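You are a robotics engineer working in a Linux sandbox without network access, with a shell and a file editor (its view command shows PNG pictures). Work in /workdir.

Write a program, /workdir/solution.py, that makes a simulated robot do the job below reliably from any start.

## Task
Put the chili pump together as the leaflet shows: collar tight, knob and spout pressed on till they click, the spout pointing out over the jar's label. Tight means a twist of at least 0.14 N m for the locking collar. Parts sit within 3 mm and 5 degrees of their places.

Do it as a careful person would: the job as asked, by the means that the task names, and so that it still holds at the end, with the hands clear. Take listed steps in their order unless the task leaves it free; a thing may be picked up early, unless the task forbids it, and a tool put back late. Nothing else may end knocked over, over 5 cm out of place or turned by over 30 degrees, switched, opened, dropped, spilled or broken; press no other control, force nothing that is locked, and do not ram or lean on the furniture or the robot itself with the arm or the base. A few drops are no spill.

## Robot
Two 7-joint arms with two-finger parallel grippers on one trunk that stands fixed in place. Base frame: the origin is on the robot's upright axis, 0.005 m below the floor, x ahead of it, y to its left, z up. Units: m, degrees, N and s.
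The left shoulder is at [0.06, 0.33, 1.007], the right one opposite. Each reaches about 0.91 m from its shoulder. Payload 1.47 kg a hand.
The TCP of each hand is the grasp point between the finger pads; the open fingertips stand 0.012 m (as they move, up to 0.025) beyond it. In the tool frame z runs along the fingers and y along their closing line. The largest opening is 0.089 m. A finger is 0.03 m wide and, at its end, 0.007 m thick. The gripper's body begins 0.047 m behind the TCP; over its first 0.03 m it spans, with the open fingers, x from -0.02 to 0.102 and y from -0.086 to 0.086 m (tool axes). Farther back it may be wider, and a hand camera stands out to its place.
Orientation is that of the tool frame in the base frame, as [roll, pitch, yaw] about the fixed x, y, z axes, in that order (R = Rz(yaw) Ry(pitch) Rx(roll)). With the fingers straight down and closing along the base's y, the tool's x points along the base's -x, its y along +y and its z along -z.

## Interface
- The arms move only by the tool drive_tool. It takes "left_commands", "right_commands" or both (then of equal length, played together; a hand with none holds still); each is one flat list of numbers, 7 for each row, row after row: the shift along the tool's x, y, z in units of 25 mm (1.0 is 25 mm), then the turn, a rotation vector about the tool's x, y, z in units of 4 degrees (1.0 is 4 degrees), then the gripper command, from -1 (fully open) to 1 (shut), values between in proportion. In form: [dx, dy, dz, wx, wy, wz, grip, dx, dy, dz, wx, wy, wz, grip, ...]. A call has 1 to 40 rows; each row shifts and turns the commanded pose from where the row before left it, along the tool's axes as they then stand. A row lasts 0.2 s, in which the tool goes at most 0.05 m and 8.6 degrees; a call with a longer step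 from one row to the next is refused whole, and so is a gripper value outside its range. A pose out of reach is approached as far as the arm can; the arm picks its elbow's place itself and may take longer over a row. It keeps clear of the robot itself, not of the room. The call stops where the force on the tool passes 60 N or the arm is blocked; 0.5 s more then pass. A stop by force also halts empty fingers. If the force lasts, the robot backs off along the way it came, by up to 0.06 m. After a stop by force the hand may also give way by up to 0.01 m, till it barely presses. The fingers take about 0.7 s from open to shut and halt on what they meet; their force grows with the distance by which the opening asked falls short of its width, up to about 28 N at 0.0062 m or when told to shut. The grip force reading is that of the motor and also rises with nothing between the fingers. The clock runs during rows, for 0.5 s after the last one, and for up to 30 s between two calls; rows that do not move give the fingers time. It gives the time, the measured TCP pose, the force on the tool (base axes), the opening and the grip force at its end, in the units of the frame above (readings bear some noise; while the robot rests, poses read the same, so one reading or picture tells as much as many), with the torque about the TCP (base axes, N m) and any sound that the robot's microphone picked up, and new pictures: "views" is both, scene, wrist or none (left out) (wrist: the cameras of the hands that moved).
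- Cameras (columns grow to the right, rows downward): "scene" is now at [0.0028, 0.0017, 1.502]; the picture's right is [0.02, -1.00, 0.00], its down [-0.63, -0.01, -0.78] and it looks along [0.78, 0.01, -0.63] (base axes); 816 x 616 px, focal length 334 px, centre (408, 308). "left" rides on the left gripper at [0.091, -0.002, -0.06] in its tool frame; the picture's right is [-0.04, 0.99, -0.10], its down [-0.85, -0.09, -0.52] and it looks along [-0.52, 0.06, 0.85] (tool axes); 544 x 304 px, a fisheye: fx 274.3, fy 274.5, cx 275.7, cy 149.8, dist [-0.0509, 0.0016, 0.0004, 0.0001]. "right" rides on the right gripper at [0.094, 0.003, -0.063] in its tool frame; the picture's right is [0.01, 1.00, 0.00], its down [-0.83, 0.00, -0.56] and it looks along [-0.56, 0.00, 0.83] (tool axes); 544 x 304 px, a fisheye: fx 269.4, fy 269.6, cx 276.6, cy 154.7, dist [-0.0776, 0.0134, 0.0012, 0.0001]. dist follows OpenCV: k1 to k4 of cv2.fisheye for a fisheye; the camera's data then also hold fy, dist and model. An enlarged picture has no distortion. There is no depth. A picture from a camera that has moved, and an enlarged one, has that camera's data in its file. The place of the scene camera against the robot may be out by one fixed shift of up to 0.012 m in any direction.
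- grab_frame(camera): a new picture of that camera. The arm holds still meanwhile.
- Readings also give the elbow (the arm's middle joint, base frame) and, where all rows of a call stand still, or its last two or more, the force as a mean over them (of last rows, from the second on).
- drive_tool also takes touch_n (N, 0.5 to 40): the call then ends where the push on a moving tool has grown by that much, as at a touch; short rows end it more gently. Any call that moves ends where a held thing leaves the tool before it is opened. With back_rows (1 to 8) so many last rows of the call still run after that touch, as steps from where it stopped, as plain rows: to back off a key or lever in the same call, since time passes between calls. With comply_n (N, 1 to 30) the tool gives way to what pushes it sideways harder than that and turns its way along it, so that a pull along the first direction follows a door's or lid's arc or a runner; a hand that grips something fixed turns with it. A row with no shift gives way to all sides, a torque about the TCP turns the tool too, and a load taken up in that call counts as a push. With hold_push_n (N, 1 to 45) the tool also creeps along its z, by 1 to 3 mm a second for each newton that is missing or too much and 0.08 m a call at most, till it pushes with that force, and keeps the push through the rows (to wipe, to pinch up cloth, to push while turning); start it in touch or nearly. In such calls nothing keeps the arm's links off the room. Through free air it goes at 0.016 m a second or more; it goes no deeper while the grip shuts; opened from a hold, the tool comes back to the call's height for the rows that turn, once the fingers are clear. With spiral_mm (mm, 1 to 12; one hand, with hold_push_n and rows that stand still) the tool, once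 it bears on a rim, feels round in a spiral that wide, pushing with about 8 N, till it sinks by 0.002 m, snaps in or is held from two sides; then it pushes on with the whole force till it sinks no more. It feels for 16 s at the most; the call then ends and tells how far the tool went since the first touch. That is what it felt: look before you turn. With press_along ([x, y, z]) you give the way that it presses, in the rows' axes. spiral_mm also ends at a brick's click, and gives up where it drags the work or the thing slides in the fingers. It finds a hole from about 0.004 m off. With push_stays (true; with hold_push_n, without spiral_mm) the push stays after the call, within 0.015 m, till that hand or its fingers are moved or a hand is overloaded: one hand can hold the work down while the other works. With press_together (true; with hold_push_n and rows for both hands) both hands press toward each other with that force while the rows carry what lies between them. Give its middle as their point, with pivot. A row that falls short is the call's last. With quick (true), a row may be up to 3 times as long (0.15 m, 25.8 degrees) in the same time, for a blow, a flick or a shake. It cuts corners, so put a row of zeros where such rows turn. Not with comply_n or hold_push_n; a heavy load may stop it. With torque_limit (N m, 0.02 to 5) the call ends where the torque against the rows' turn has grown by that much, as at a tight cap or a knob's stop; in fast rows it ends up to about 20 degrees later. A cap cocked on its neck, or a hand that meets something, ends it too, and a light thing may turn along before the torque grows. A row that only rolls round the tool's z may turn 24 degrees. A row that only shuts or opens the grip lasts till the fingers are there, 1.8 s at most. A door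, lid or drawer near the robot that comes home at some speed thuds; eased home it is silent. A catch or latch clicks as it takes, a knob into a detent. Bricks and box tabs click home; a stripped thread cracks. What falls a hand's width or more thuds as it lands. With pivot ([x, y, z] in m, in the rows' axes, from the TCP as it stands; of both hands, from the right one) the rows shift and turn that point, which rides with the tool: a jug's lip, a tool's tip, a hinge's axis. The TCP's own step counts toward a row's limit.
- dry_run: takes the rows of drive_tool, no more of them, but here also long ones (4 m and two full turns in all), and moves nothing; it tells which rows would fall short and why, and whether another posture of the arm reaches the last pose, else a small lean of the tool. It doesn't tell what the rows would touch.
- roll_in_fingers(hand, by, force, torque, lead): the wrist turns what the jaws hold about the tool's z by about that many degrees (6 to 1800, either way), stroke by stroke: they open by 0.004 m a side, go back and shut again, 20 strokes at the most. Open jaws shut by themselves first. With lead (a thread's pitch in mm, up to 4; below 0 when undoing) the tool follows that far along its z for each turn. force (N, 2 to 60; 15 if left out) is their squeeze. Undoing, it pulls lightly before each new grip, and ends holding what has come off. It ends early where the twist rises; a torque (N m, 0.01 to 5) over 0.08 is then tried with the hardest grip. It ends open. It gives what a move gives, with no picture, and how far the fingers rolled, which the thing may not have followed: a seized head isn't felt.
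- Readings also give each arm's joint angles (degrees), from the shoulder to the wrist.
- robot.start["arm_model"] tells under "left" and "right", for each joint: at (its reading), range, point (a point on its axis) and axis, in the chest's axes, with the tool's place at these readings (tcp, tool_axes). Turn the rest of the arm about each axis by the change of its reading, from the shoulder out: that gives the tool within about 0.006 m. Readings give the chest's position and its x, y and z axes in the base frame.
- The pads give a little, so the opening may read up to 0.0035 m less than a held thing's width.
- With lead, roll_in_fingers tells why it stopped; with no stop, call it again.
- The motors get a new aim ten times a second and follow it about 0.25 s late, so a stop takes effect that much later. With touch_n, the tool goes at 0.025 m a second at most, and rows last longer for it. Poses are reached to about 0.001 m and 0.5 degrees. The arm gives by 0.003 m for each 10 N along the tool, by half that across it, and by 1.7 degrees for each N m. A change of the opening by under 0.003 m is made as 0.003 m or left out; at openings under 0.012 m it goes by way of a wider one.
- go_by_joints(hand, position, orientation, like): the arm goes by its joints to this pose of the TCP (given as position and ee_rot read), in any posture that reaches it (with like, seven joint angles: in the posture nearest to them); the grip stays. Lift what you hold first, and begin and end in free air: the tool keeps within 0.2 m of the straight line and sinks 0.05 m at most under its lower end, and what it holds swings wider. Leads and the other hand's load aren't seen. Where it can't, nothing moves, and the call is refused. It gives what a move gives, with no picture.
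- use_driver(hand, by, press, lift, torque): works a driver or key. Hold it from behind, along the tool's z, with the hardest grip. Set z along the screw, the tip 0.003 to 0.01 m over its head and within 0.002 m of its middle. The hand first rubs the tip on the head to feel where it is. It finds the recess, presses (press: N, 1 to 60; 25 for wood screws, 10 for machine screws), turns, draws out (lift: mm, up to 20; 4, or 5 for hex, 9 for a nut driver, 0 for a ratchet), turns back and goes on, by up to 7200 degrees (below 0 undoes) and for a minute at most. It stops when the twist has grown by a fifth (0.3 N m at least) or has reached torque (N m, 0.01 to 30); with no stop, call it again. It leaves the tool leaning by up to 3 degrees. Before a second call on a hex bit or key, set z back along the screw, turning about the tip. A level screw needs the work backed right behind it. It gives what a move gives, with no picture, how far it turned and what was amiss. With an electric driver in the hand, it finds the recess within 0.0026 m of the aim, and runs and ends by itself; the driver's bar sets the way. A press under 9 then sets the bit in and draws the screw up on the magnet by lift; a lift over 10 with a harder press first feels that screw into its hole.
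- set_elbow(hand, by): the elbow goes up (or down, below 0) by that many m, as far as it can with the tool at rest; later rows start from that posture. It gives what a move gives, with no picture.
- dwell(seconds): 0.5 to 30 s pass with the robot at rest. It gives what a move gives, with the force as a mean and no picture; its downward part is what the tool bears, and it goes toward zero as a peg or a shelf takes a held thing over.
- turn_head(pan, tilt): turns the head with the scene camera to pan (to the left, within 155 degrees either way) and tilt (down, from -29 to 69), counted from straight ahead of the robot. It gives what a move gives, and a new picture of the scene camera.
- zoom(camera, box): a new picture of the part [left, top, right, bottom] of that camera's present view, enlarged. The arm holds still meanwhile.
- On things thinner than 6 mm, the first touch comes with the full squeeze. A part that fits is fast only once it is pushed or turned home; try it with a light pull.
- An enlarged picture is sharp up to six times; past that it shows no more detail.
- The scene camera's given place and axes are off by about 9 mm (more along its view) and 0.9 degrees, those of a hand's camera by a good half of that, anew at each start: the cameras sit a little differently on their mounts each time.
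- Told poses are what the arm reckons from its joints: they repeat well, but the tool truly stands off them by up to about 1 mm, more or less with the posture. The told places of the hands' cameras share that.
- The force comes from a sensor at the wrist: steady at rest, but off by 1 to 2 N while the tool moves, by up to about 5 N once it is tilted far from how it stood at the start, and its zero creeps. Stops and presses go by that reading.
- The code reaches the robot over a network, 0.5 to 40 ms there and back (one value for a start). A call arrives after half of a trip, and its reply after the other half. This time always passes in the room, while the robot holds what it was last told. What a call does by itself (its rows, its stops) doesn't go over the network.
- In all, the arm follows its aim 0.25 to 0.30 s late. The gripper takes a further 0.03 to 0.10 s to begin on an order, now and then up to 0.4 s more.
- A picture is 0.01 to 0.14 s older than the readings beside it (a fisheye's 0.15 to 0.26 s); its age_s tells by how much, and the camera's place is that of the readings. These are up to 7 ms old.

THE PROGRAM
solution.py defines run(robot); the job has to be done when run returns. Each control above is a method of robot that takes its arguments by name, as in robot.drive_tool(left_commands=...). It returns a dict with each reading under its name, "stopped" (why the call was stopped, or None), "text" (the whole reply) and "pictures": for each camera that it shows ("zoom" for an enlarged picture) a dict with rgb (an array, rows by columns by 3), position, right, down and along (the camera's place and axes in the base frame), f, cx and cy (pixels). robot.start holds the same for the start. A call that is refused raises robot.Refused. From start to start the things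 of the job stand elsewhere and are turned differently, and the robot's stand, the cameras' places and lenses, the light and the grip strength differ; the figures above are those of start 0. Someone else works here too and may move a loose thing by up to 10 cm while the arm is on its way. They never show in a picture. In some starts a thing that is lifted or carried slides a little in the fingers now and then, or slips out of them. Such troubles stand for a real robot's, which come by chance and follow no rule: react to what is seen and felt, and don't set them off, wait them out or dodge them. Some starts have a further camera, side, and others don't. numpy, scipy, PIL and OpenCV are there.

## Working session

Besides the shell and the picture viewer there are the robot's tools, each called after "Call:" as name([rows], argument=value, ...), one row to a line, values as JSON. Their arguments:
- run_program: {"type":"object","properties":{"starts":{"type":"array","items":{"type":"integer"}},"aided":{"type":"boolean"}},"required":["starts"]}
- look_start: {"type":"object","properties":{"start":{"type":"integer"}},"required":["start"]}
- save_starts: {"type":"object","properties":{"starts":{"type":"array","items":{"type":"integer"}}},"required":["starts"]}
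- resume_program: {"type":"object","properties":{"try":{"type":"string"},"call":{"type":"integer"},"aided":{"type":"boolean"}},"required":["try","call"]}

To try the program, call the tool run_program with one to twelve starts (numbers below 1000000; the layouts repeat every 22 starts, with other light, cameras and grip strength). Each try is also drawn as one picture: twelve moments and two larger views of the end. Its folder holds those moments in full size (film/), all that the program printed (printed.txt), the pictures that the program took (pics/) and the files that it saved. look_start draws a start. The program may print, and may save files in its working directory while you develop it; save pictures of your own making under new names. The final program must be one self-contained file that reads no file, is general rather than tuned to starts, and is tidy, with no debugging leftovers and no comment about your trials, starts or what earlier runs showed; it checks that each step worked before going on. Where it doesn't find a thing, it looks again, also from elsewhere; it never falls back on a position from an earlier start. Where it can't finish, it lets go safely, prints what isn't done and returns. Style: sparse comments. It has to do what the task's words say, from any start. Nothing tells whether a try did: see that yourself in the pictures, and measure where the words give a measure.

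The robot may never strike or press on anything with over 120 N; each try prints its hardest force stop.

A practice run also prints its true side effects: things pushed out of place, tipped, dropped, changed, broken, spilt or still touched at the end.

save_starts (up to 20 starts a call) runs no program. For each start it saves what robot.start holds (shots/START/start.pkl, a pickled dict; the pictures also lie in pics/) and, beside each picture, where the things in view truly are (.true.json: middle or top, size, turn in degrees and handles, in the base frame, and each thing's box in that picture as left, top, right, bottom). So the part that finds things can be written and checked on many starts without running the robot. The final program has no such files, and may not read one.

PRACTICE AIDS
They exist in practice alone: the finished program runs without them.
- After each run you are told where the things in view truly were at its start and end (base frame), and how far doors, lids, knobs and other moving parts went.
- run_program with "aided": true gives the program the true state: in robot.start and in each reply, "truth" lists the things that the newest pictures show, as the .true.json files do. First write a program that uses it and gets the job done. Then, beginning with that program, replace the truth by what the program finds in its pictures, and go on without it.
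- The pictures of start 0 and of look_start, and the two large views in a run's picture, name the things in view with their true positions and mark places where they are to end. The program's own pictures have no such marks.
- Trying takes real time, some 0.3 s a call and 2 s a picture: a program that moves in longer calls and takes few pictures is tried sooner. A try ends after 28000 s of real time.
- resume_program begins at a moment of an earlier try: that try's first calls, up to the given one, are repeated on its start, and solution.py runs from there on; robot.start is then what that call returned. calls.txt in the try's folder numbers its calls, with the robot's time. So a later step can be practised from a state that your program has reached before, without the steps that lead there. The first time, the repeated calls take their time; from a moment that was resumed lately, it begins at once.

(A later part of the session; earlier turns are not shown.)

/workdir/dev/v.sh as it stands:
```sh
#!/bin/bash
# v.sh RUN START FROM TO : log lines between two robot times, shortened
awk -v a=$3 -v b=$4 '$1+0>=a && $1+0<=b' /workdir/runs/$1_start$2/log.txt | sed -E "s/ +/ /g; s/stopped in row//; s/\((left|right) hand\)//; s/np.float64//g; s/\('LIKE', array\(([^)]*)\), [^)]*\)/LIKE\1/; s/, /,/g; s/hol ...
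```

```bash
cd /workdir/dev; python why.py 036_start8 063 | head -12; python why.py 036_start7 072 | head -6; cd ..; dev/v.sh 036 8 440 502 230 | grep -E "pick ->|place ->|travel|LIKE|^ ?[0-9.]+ \. . [0-9]{2}" | head -30
```

```text
none
angles [-113.2  -88.    74.6  168.4  -45.8  -86.   -86.8] start [  0.387 150.526  13.755  -1.626] goal [   0.624    2.182   87.991 -152.259] ends [0.0341 0.035 ]
up0.11 pull0.00 spin -43 n88 .........xxxxxxx........ ........................ ........................ st 0.34-0.624 tw 151 be 7-88 ro 180 c 0.034
up0.13 pull0.00 spin -43 n91 ..........xxxxxxx....... ........................ ........................ st 0.35-0.624 tw 151 be 7-88 ro 180 c 0.034
up0.08 pull0.00 spin -43 n81 ....x...xxxxxxxx........ ........................ ........................ st 0.32-0.624 tw 151 be 7-88 ro 180 c 0.034
up0.11 pull0.00 spin -43 n95 .........xxxxxxx........ ........................ ........................ st 0.34-0.673 tw 151 be 7-93 ro 180 c 0.034
up0.11 pull0.00 spin -43 n88 ....xxxxxxxxxxx......... ........................ ........................ st 0.35-0.722 tw 151 be 8-102 ro 180 c 0.034
up0.13 pull0.00 spin -43 n98 .........xxxxxxx........ ........................ ........................ st 0.35-0.673 tw 151 be 7-93 ro 180 c 0.034
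up0.28 pull0.00 spin -43 n134 ..........xxxxxxx....... ........................ ........................ st 0.39-0.714 tw 151 be 7-97 ro 180 c 0.034
up0.09 pull0.00 spin 317 n284 ........................ ........................ ........................ st 0.34-0.753 tw 151 be 7-101 ro 153 c 0.034
up0.20 pull0.00 spin 317 n261 .xxxx................... ........................ ........................ st 0.35-0.756 tw 151 be 8-97 ro 176 c 0.034
up0.11 pull0.00 spin -43 n95 .........xxxxxxx........ ........................ ........................ st 0.34-0.673 tw 151 be 7-93 ro 180 c 0.034
none
angles [-92.2 -83.9  65.4 114.6  91.6 115.3 175.3] start [  0.66   20.128  50.307 150.797] goal [ 0.903 33.034 57.277 94.865] ends [0.035  0.0083]
up0.00 pull0.00 spin  57 n72 ........................ ........................ ......xxxxx.........xxxx st 0.66-0.931 tw 33 be 50-70 ro 151 c 0.008
up0.00 pull0.00 spin  57 n65 ........................ ........................ ....xxxxxxxxxx.....xxxxx st 0.66-0.920 tw 33 be 50-66 ro 151 c 0.008
up0.04 pull0.00 spin  57 n80 ........................ ........................ ....................xxxx st 0.66-0.931 tw 33 be 50-70 ro 151 c 0.008
up0.00 pull0.00 spin  57 n49 ........................ ........................ ....xxxxxxxxxxxxxxxxxxxx st 0.66-0.903 tw 33 be 50-57 ro 151 c -0.010
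 440.7 pick -> (left,(8.89),[0.7235 0.0243 0.7751] lean 141.3@-89 x@-91.9,[0.4978 0.4362 0.9016] lean 120.0@17 x@-162.9) 5.2s
 448.6 travel left [0.723 0.0619 0.8219] lean 141.3@-89 x@-91.9
 457.2 . l 40 [0.7234,0.0624,0.8465] [-178.4,-38.7,-91.7] F [-0.4,0.2,0.7] Mz 0.08 w 0.034
 463.8 . l 13 {touch_n: 5} [0.7233,0.0233,0.7754] [-178.7,-39.2,-91.7] F [-0.5,-0.1,0.9] Mz 0.08 w 0.034
 466.9 place -> ([0.4976 0.4363 0.9015] lean 120.1@18 x@-163.1,np.True_) 0.0s
 466.9 travel left [0.4976 0.4363 1.0215] lean 120.1@18 x@-163.1
 468.3 . l 0 LIKE[ 9.,58.,11.,64.,36.,53.,-98.] [0.7234,0.0227,0.8103] [-178.7,-39.2,-91.7] F [-0.4,-0.1,0.4] Mz 0.07 w 0.0221
 476.8 . l 40 [0.4975,0.4366,1.0685] [179.8,59.9,-162.8] F [-1.1,1.1,-1.4] Mz -0.14 w 0.0221
 479.2 place -> ([0.4984 0.4367 0.9012] lean 120.1@18 x@-163.0,np.True_) 0.0s
 479.2 travel left [0.4984 0.4367 0.9302] lean 120.1@18 x@-163.0
 480.9 . l 0 LIKE[ -48.,-28.,23.,163.,-39.,-23.,-139.] [0.4978,0.4368,1.0215] [179.8,59.9,-162.8] F [-1.4,1.2,-1.2] Mz -0.18 w 0.0221
 481.9 . l 0 LIKE[ -57.,-30.,28.,161.,-50.,-25.,-128.] [0.4984,0.4361,1.0216] [179.7,59.9,-163.0] F [-1.3,1.4,-1.5] Mz -0.19 w 0.0221
 485.9 . l 17 [0.4981,0.4367,0.9304] [179.3,59.9,-162.9] F [-1.2,1.2,-1.3] Mz -0.16 w 0.0221
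 491.0 . l 20 {touch_n: 3.5} [0.4972,0.4369,0.9027] [179.1,59.4,-163.9] F [-1.5,1.2,-0.3] Mz -0.17 w 0.0221  17 : TOUCH
 494.7 . l 10 {hp: 13} [0.4972,0.4365,0.9009] [179.5,60.8,-163.6] F [-3.0,0.2,11.2] Mz -0.19 w 0.0221 heard: snap
 501.1 travel left [0.34 0.3301 1.1471] lean 170.0@-11 x@154.0
 501.1 TROUBLE in travel there is no clear way
 501.1 travel left [0.34 0.3301 1.1471] lean 170.0@-11 x@154.0
 501.1 TROUBLE in travel there is no clear way
```

```bash
cd /workdir; dev/v.sh 036 13 600 704 200 | grep -E "pick ->|place ->|travel|thud|check -> spout|look_at" | head -30; echo; dev/v.sh 036 13 95 135 200 | grep -E "pick ->|place ->|travel|thud|check -> body|look_at|left the" | head -12; echo;  dev/v.sh 036 13 470 510 200 | grep -E "pick ->|place ->|travel|thud|check -> knob|look_at|left the" | head -12;  echo;  dev/v.sh 036 10 640 690 200 | grep -E "pick ->|place ->|travel|thud|check -> spout|look_at|left the" | head -12
```

```text
 620.3 check -> spout 0.77 [ 0.6189 -0.3355 0.7483] lean 98.4@162 x@174.3 err [ 1. 0.5 -0.1] true yaw 170.0 tilt 99 d071 0.1s
 628.0 look_at_load -> 0.55 [ 0.6197 -0.3349 0.7837] lean 98.6@163 x@174.6 err [ 2. -0.5 0.2] true yaw 171.0 tilt 99 d072 0.1s
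 628.0 place -> ([ 0.5968 -0.095 0.7809] lean 165.2@124 x@31.7,np.False_) 7.1s
 628.0 travel right [ 0.5968 -0.095 0.8159] lean 165.2@124 x@31.7
 640.5 look_at_load -> 0.54 [ 0.6026 -0.0844 0.7961] lean 98.8@-150 x@-150.0 err [ 1.7 0.5 -0.6] true yaw -152.0 tilt 99 d073 0.2s
 648.4 check -> spout 0.88 [ 0.6038 -0.0833 0.7583] lean 98.8@-149 x@-138.3 err [ 0.2 1.7 -0.3] true yaw -141.0 tilt 99 d075 0.1s
 648.4 pick -> (left,(3.69),[ 0.5848 -0.0952 0.7757] lean 151.1@34 x@30.0,[0.6258 0.0929 0.8879] lean 110.0@-50 x@129.6) 0.3s
 650.4 travel left [ 0.5608 -0.1114 0.8282] lean 151.1@34 x@30.0
 650.4 travel right [ 0.3401 -0.3299 1.1468] lean 155.0@44 x@-147.1
 677.3 check -> spout 0.74 [ 0.6046 -0.0831 0.7604] lean 99.5@-147 x@-142.6 err [2.3 1.5 1.9] true yaw -141.0 tilt 99 d077 0.1s
 684.7 look_at_load -> 0.54 [ 0.606 -0.0825 0.7961] lean 97.0@-148 x@-139.7 err [3.4 2.1 3.8] true yaw -142.0 tilt 99 d078 0.1s
 684.7 place -> ([0.6262 0.0928 0.89 ] lean 112.7@-50 x@130.7,np.True_) 0.0s
 684.7 travel left [0.6262 0.0928 1.01 ] lean 112.7@-50 x@130.7
 691.5 . l 40 [0.5939,-0.0619,1.02] [160.4,-21.0,53.5] F [0.9,-1.6,-0.6] Mz 0.12 w 0.0 heard: thud,thud  24 : the held thing left the tool
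 691.5 TROUBLE in travel the spout is not in the fingers
 691.5 check -> spout 0.21 [ 0.614 -0.0553 1.0017] lean 88.9@-138 x@129.7 err [450.3 21.8 959.8] true yaw -96.0 tilt 99 d080 0.1s
 691.5 travel left [0.3401 0.3301 1.1468] lean 150.0@-55 x@119.6
 703.3 check -> spout 0.21 [ 0.6151 -0.045 1.0053] lean 93.3@-145 x@140.6 err [446.7 31.3 955.7] true yaw -97.0 tilt 99 d081 0.2s
 703.3 check -> spout 0.35 [ 0.6492 -0.1946 0.7622] lean 109.6@6 x@-7.6 err [515.7 -44. 700.2] true yaw -97.0 tilt 99 d082 0.1s
 703.3 check -> spout 0.81 [0.6646 0.0464 0.737 ] lean 15.9@7 x@-45.8 err [492.7 144.2 718.8] true yaw -97.0 tilt 99 d083 0.1s
 703.3 check -> spout 0.82 [0.6648 0.0465 0.7373] lean 15.8@7 x@-45.9 err [492.9 144.3 719.1] true yaw -97.0 tilt 99 d085 0.1s
 703.3 check -> spout 0.82 [0.6649 0.0465 0.7374] lean 15.5@6 x@-45.8 err [492.7 144.2 719.1] true yaw -97.0 tilt 99 d087 0.1s
 703.3 check -> spout 0.83 [0.665 0.0466 0.7376] lean 15.4@6 x@-45.8 err [492.9 144.3 719.3] true yaw -97.0 tilt 99 d089 0.1s
 703.3 check -> spout 0.81 [0.6655 0.0469 0.7381] lean 15.0@6 x@-45.7 err [493.1 144.5 719.5] true yaw -97.0 tilt 99 d091 0.1s
 703.3 check -> spout 0.83 [0.6652 0.0467 0.7379] lean 15.1@5 x@-45.8 err [492.9 144.2 719.4] true yaw -97.0 tilt 99 d093 0.1s
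 703.3 check -> spout 0.81 [0.6654 0.0468 0.7382] lean 14.9@5 x@-45.7 err [492.9 144.3 719.5] true yaw -97.0 tilt 99 d095 0.1s
 703.3 check -> spout 0.81 [0.6662 0.0473 0.7389] lean 14.3@4 x@-45.6 err [493.4 144.6 720.1] true yaw -97.0 tilt 99 d097 0.1s
 703.3 check -> spout 0.82 [0.6667 0.0476 0.7393] lean 13.9@3 x@-45.5 err [493.7 144.8 720.4] true yaw -97.0 tilt 99 d099 0.1s
 703.3 check -> spout 0.85 [0.6675 0.0481 0.7399] lean 13.3@2 x@-45.4 err [494.1 145.1 720.7] true yaw -97.0 tilt 99 d101 0.1s
 703.3 check -> spout 0.85 [0.668 0.0485 0.7404] lean 12.8@1 x@-45.3 err [494.3 145.3 720.9] true yaw -97.0 tilt 99 d103 0.1s

 100.9 check -> body 0.86 [ 0.6056 -0.096 0.7436] lean 0.0@-159 x@-87.2 err [ 0.6 -0. -0.4] true yaw -87.0 tilt 0 d013 0.2s
 108.5 look_at_load -> 0.72 [ 0.6059 -0.0968 0.7786] lean 0.3@37 x@-87.2 err [ 0.3 -0.6 -0.4] true yaw -87.0 tilt 0 d014 0.2s
 108.5 place -> ([0.5965 0.0375 0.8983] lean 179.7@-148 x@-53.1,np.True_) 0.0s
 108.5 travel right [0.5965 0.0375 1.0233] lean 179.7@-148 x@-53.1
 111.2 . r 40 [0.6053,-0.1064,0.9642] [-179.9,0.2,92.7] F [-0.1,0.0,-0.3] Mz 0.0 w 0.0  8 : the held thing left the tool
 111.2 TROUBLE in travel the body is not in the fingers
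 111.2 check -> body 0.12 [ 0.575 -0.1119 0.8183] lean 2.2@66 x@-89.5 err [-29.8 -5. 74.3] true yaw -86.0 tilt 0 d016 0.2s
 111.2 travel right [ 0.3401 -0.3299 1.1468] lean 155.0@44 x@-147.1
 127.5 check -> body 0.10 [ 0.5756 -0.1121 0.8178] lean 0.0@174 x@-91.1 err [-30.4 -8.1 73.8] true yaw -86.0 tilt 0 d017 0.2s
 127.5 check -> body 0.79 [ 0.6078 -0.1034 0.7464] lean 0.0@7 x@-85.8 err [1.8 0.6 2.4] true yaw -86.0 tilt 0 d018 0.2s
 127.5 pick -> (right,(0.37),[ 0.6327 -0.1016 0.8939] lean 180.0@-173 x@-85.8,[0.5958 0.0368 0.8965] lean 180.0@176 x@127.0) 0.3s
 133.2 travel right [ 0.6327 -0.1016 0.9539] lean 180.0@-173 x@-85.8

 477.6 check -> knob 0.90 [ 0.6016 -0.1867 0.7449] lean 0.0@16 x@-0.0 err [-0.4 0.3 -0.1] true yaw -48.0 tilt 0 d054 0.2s
 485.4 look_at_load -> 0.51 [ 0.6027 -0.1868 0.7801] lean 1.3@173 x@-0.1 err [1.5 0.3 0.1] true yaw -48.0 tilt 0 d055 0.1s
 485.4 place -> ([0.5891 0.042 0.9796] lean 178.8@136 x@-35.5,np.True_) 0.0s
 485.4 travel right [0.5891 0.042 1.0076] lean 178.8@136 x@-35.5
 487.9 . r 28 [0.5972,-0.171,0.9] [179.8,-0.1,11.3] F [-0.4,-0.1,0.1] Mz 0.0 w 0.0 heard: thud  10 : the held thing left the tool
 487.9 TROUBLE in travel the knob is not in the fingers
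 487.9 check -> knob 0.00 [ 0.6017 -0.1658 0.8795] lean 13.4@-110 x@175.9 err [ 4.8 11.8 134.2] true yaw -30.0 tilt 0 d057 0.1s
 487.9 travel right [ 0.3401 -0.3299 1.1468] lean 155.0@44 x@-147.1
 501.3 check -> knob 0.00 [ 0.6006 -0.1689 0.8722] lean 0.0@-129 x@176.3 err [ 4.6 11.1 127.2] true yaw -30.0 tilt 0 d058 0.1s
 501.3 check -> knob 0.73 [ 0.5998 -0.1791 0.7471] lean 0.0@173 x@-0.0 err [3.8 0.9 2.1] true yaw -30.0 tilt 0 d059 0.1s
 501.3 pick -> (right,(0.25),[ 0.597 -0.182 0.7744] lean 180.0@-7 x@45.0,[0.5888 0.0365 0.9798] lean 180.0@144 x@39.4) 0.6s
 504.2 travel right [ 0.597 -0.182 0.8344] lean 180.0@-7 x@45.0

 649.8 check -> spout 0.80 [ 0.7047 -0.4236 0.7585] lean 99.0@-89 x@82.7 err [ 0.5 1.6 -0. ] true yaw 83.0 tilt 99 d080 0.2s
 657.5 look_at_load -> 0.54 [ 0.7052 -0.424 0.7929] lean 99.0@-89 x@83.6 err [-0. 1.3 -0.5] true yaw 83.0 tilt 99 d081 0.1s
 657.5 place -> ([ 0.7311 -0.3187 0.7772] lean 178.8@-110 x@60.1,np.False_) 5.5s
 657.5 travel right [ 0.7311 -0.3187 0.8122] lean 178.8@-110 x@60.1
 665.5 . r 10 [0.7311,-0.3197,0.8118] [179.8,1.3,59.9] F [0.1,-0.3,0.5] Mz -0.01 w 0.0  10 : the held thing left the tool
 665.5 TROUBLE in travel the spout is not in the fingers
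 665.5 check -> spout 0.11 [ 0.7404 -0.3124 0.7965] lean 101.3@-122 x@77.5 err [ 1.9 1.7 39.5] true yaw 57.0 tilt 99 d083 0.1s
 665.5 travel right [ 0.34 -0.3301 1.147 ] lean 150.0@46 x@-139.9
 682.5 check -> spout 0.05 [ 0.7326 -0.3106 0.7947] lean 94.0@-124 x@123.5 err [-6.1 4.3 44.5] true yaw 57.0 tilt 99 d084 0.2s
 682.5 check -> spout 0.71 [ 0.7353 -0.3084 0.7586] lean 99.3@-115 x@57.6 err [-1.5 0.9 0.1] true yaw 57.0 tilt 99 d085 0.2s
 682.5 pick -> (right,(3.72),[ 0.7254 -0.3287 0.7758] lean 150.7@63 x@65.6,[0.7153 0.1279 0.8975] lean 110.0@65 x@-114.9) 0.1s
 687.6 travel right [ 0.712 -0.3548 0.8282] lean 150.7@63 x@65.6
```

```bash
cd /workdir; awk '/advance spout/{f=1} f' runs/036_start12/log.txt | sed -E "s/ +/ /g" | grep -v LIKE | tail -42 | cut -c1-190; ls runs/036_start12/d06*; ls runs/036_start13/d083*
```

```text
 507.6 travel right [ 0.6919 -0.3562 0.8308] lean 150.5@-83 x@-92.0
 516.3 . r 40 [0.6919, -0.3589, 0.8358] [176.9, -27.0, -76.1] F [0.4, -0.1, 0.0] Mz -0.03 w 0.034
 518.9 . r 10 [0.6917, -0.3559, 0.8304] [-175.5, -29.4, -91.9] F [0.3, 0.3, 0.0] Mz -0.02 w 0.034
 518.9 check -> spout 0.79 [ 0.6956 -0.4094 0.7617] lean 98.6@89 x@115.7 err [-0.8 -1.1 0.9] true yaw 97.0 tilt 99 d063 0.1s
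 520.4 . r 4 [0.6923, -0.3702, 0.8099] [-175.4, -28.7, -92.3] F [0.3, 0.3, 0.1] Mz -0.03 w 0.034
 523.5 . r 13 {'touch_n': 5} [0.6943, -0.3874, 0.7795] [-175.0, -28.3, -92.6] F [0.2, 0.0, 0.0] Mz -0.01 w 0.034
 524.7 . r 2 [0.6942, -0.3874, 0.7797] [-175.1, -28.3, -92.6] F [0.4, 0.0, 0.3] Mz -0.02 w 0.022
 526.5 . r 6 [0.6947, -0.3875, 0.8146] [-175.0, -28.3, -92.6] F [0.3, 0.2, -0.2] Mz -0.03 w 0.022
 526.5 look_at_load -> 0.55 [ 0.6961 -0.4105 0.7953] lean 97.6@90 x@116.5 err [-0.7 -1.4 0.3] true yaw 98.0 tilt 99 d064 0.1s
 526.5 place w064
 526.5 place -> ('[0.6124 0.1776 0.9014] lean 110.8@63 x@-119.1', np.True_) 0.0s
 526.5 travel right [0.6124 0.1776 1.0214] lean 110.8@63 x@-119.1
 536.4 . r 40 [0.6195, 0.1318, 1.0064] [-175.3, 61.4, -113.0] F [0.4, -0.3, -0.6] Mz 0.1 w 0.022
 539.6 . r 13 [0.6128, 0.178, 1.0221] [178.0, 69.3, -119.4] F [0.3, -0.1, -0.4] Mz 0.09 w 0.022
 539.6 check -> body 0.87 [0.6531 0.1818 0.7648] lean 0.0@-1 x@-117.0 err [-0.9 -0.2 1.8] true yaw -117.0 tilt 0 d065 0.2s
 539.6 place w065
 539.6 place -> ('[0.6118 0.1779 0.902 ] lean 110.8@63 x@-119.1', np.True_) 0.0s
 539.6 travel right [0.6118 0.1779 0.931 ] lean 110.8@63 x@-119.1
 543.7 . r 15 [0.6123, 0.1779, 0.9312] [178.8, 69.0, -118.7] F [0.3, -0.1, -0.5] Mz 0.08 w 0.022
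 543.7 align 
 544.9 . r 2 [0.6113, 0.1775, 0.9282] [-179.9, 69.2, -118.0] F [0.4, -0.2, -0.5] Mz 0.12 w 0.022
 544.9 align -> [0.6119 0.1774 0.8995] lean 111.2@62 x@-118.1 d066 0.3s
 544.9 sink 
 548.8 . r 20 {'touch_n': 3.5} [0.611, 0.1777, 0.9004] [-179.4, 68.8, -118.0] F [-0.8, 1.0, 0.2] Mz 0.09 w 0.022 stopped in row 16 (right hand): TOUCH
 550.0 . r 6 {'touch_n': 3.5} [0.611, 0.1778, 0.9003] [-179.4, 68.8, -118.0] F [-0.5, 0.4, 0.8] Mz 0.12 w 0.022 stopped in row 4 (right hand): TOUCH
 550.0 bear 
 552.6 . r 10 {'hold_push_n': 13} [0.6112, 0.1786, 0.8993] [-179.2, 69.9, -117.5] F [-5.0, -3.4, 12.5] Mz 0.13 w 0.0217
 555.2 . r 10 {'hold_push_n': 21} [0.6114, 0.1786, 0.8976] [-179.8, 70.2, -118.3] F [-5.3, -4.0, 20.2] Mz 0.17 w 0.0217 heard: snap
 556.9 . r 6 {'hold_push_n': 1} [0.6115, 0.1785, 0.8984] [179.8, 68.7, -118.8] F [-2.3, 0.7, 1.4] Mz 0.01 w 0.0217
 556.9 sink -> (True, np.float64(-0.0011)) 0.0s
 558.1 . r 2 [0.6125, 0.1773, 0.8977] [179.9, 68.7, -118.7] F [0.8, -0.8, 1.8] Mz 0.04 w 0.034
 560.1 . r 7 [0.5851, 0.1282, 0.9191] [179.9, 68.7, -118.7] F [0.3, 0.0, -0.2] Mz 0.08 w 0.034
 560.1 advance -> ('spout', False, array([ 0.0011, -0.0012, 0.2188, -0.1669])) 2.0s
 560.1 advance spout
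 560.1 check -> body 0.89 [0.6553 0.1819 0.7624] lean 0.0@15 x@-116.9 err [ 1.3 -0.1 -0.6] true yaw -117.0 tilt 0 d067 0.2s
 560.1 check -> spout 0.79 [0.6223 0.1981 0.8796] lean 0.0@120 x@-112.0 err [-0.4 0.4 -0.8] true yaw -112.0 tilt 0 d068 0.2s
 560.1 advance -> ('spout', True, array([0.0006, 0.0007, 0.3916, 4.8576])) 1.0s
 560.1 travel right [ 0.3402 -0.3301 1.1471] lean 150.0@51 x@-123.3
 569.8 . r 40 [0.3512, -0.3086, 1.1434] [-177.0, 31.6, -122.8] F [0.1, -0.2, -0.1] Mz 0.02 w 0.034
 571.6 . r 6 [0.3399, -0.3303, 1.1483] [-176.8, 29.9, -123.1] F [0.3, 0.0, -0.2] Mz 0.02 w 0.034
 573.0 . r 2 [0.3399, -0.3303, 1.1482] [-176.8, 29.9, -123.1] F [0.2, -0.1, -0.1] Mz 0.01 w 0.0887
 573.0 check -> body 0.90 [0.6544 0.1822 0.7635] lean 0.0@33 x@-116.8 err [0.4 0.2 0.5] true yaw -117.0 tilt 0 d069 0.2s
runs/036_start12/d060_load.jpg
runs/036_start12/d061_body.jpg
runs/036_start12/d062_spout.jpg
runs/036_start12/d063_spout.jpg
runs/036_start12/d064_load.jpg
runs/036_start12/d065_body.jpg
runs/036_start12/d066_align.jpg
runs/036_start12/d067_body.jpg
runs/036_start12/d068_spout.jpg
runs/036_start12/d069_body.jpg
runs/036_start13/d083_spout.jpg
```

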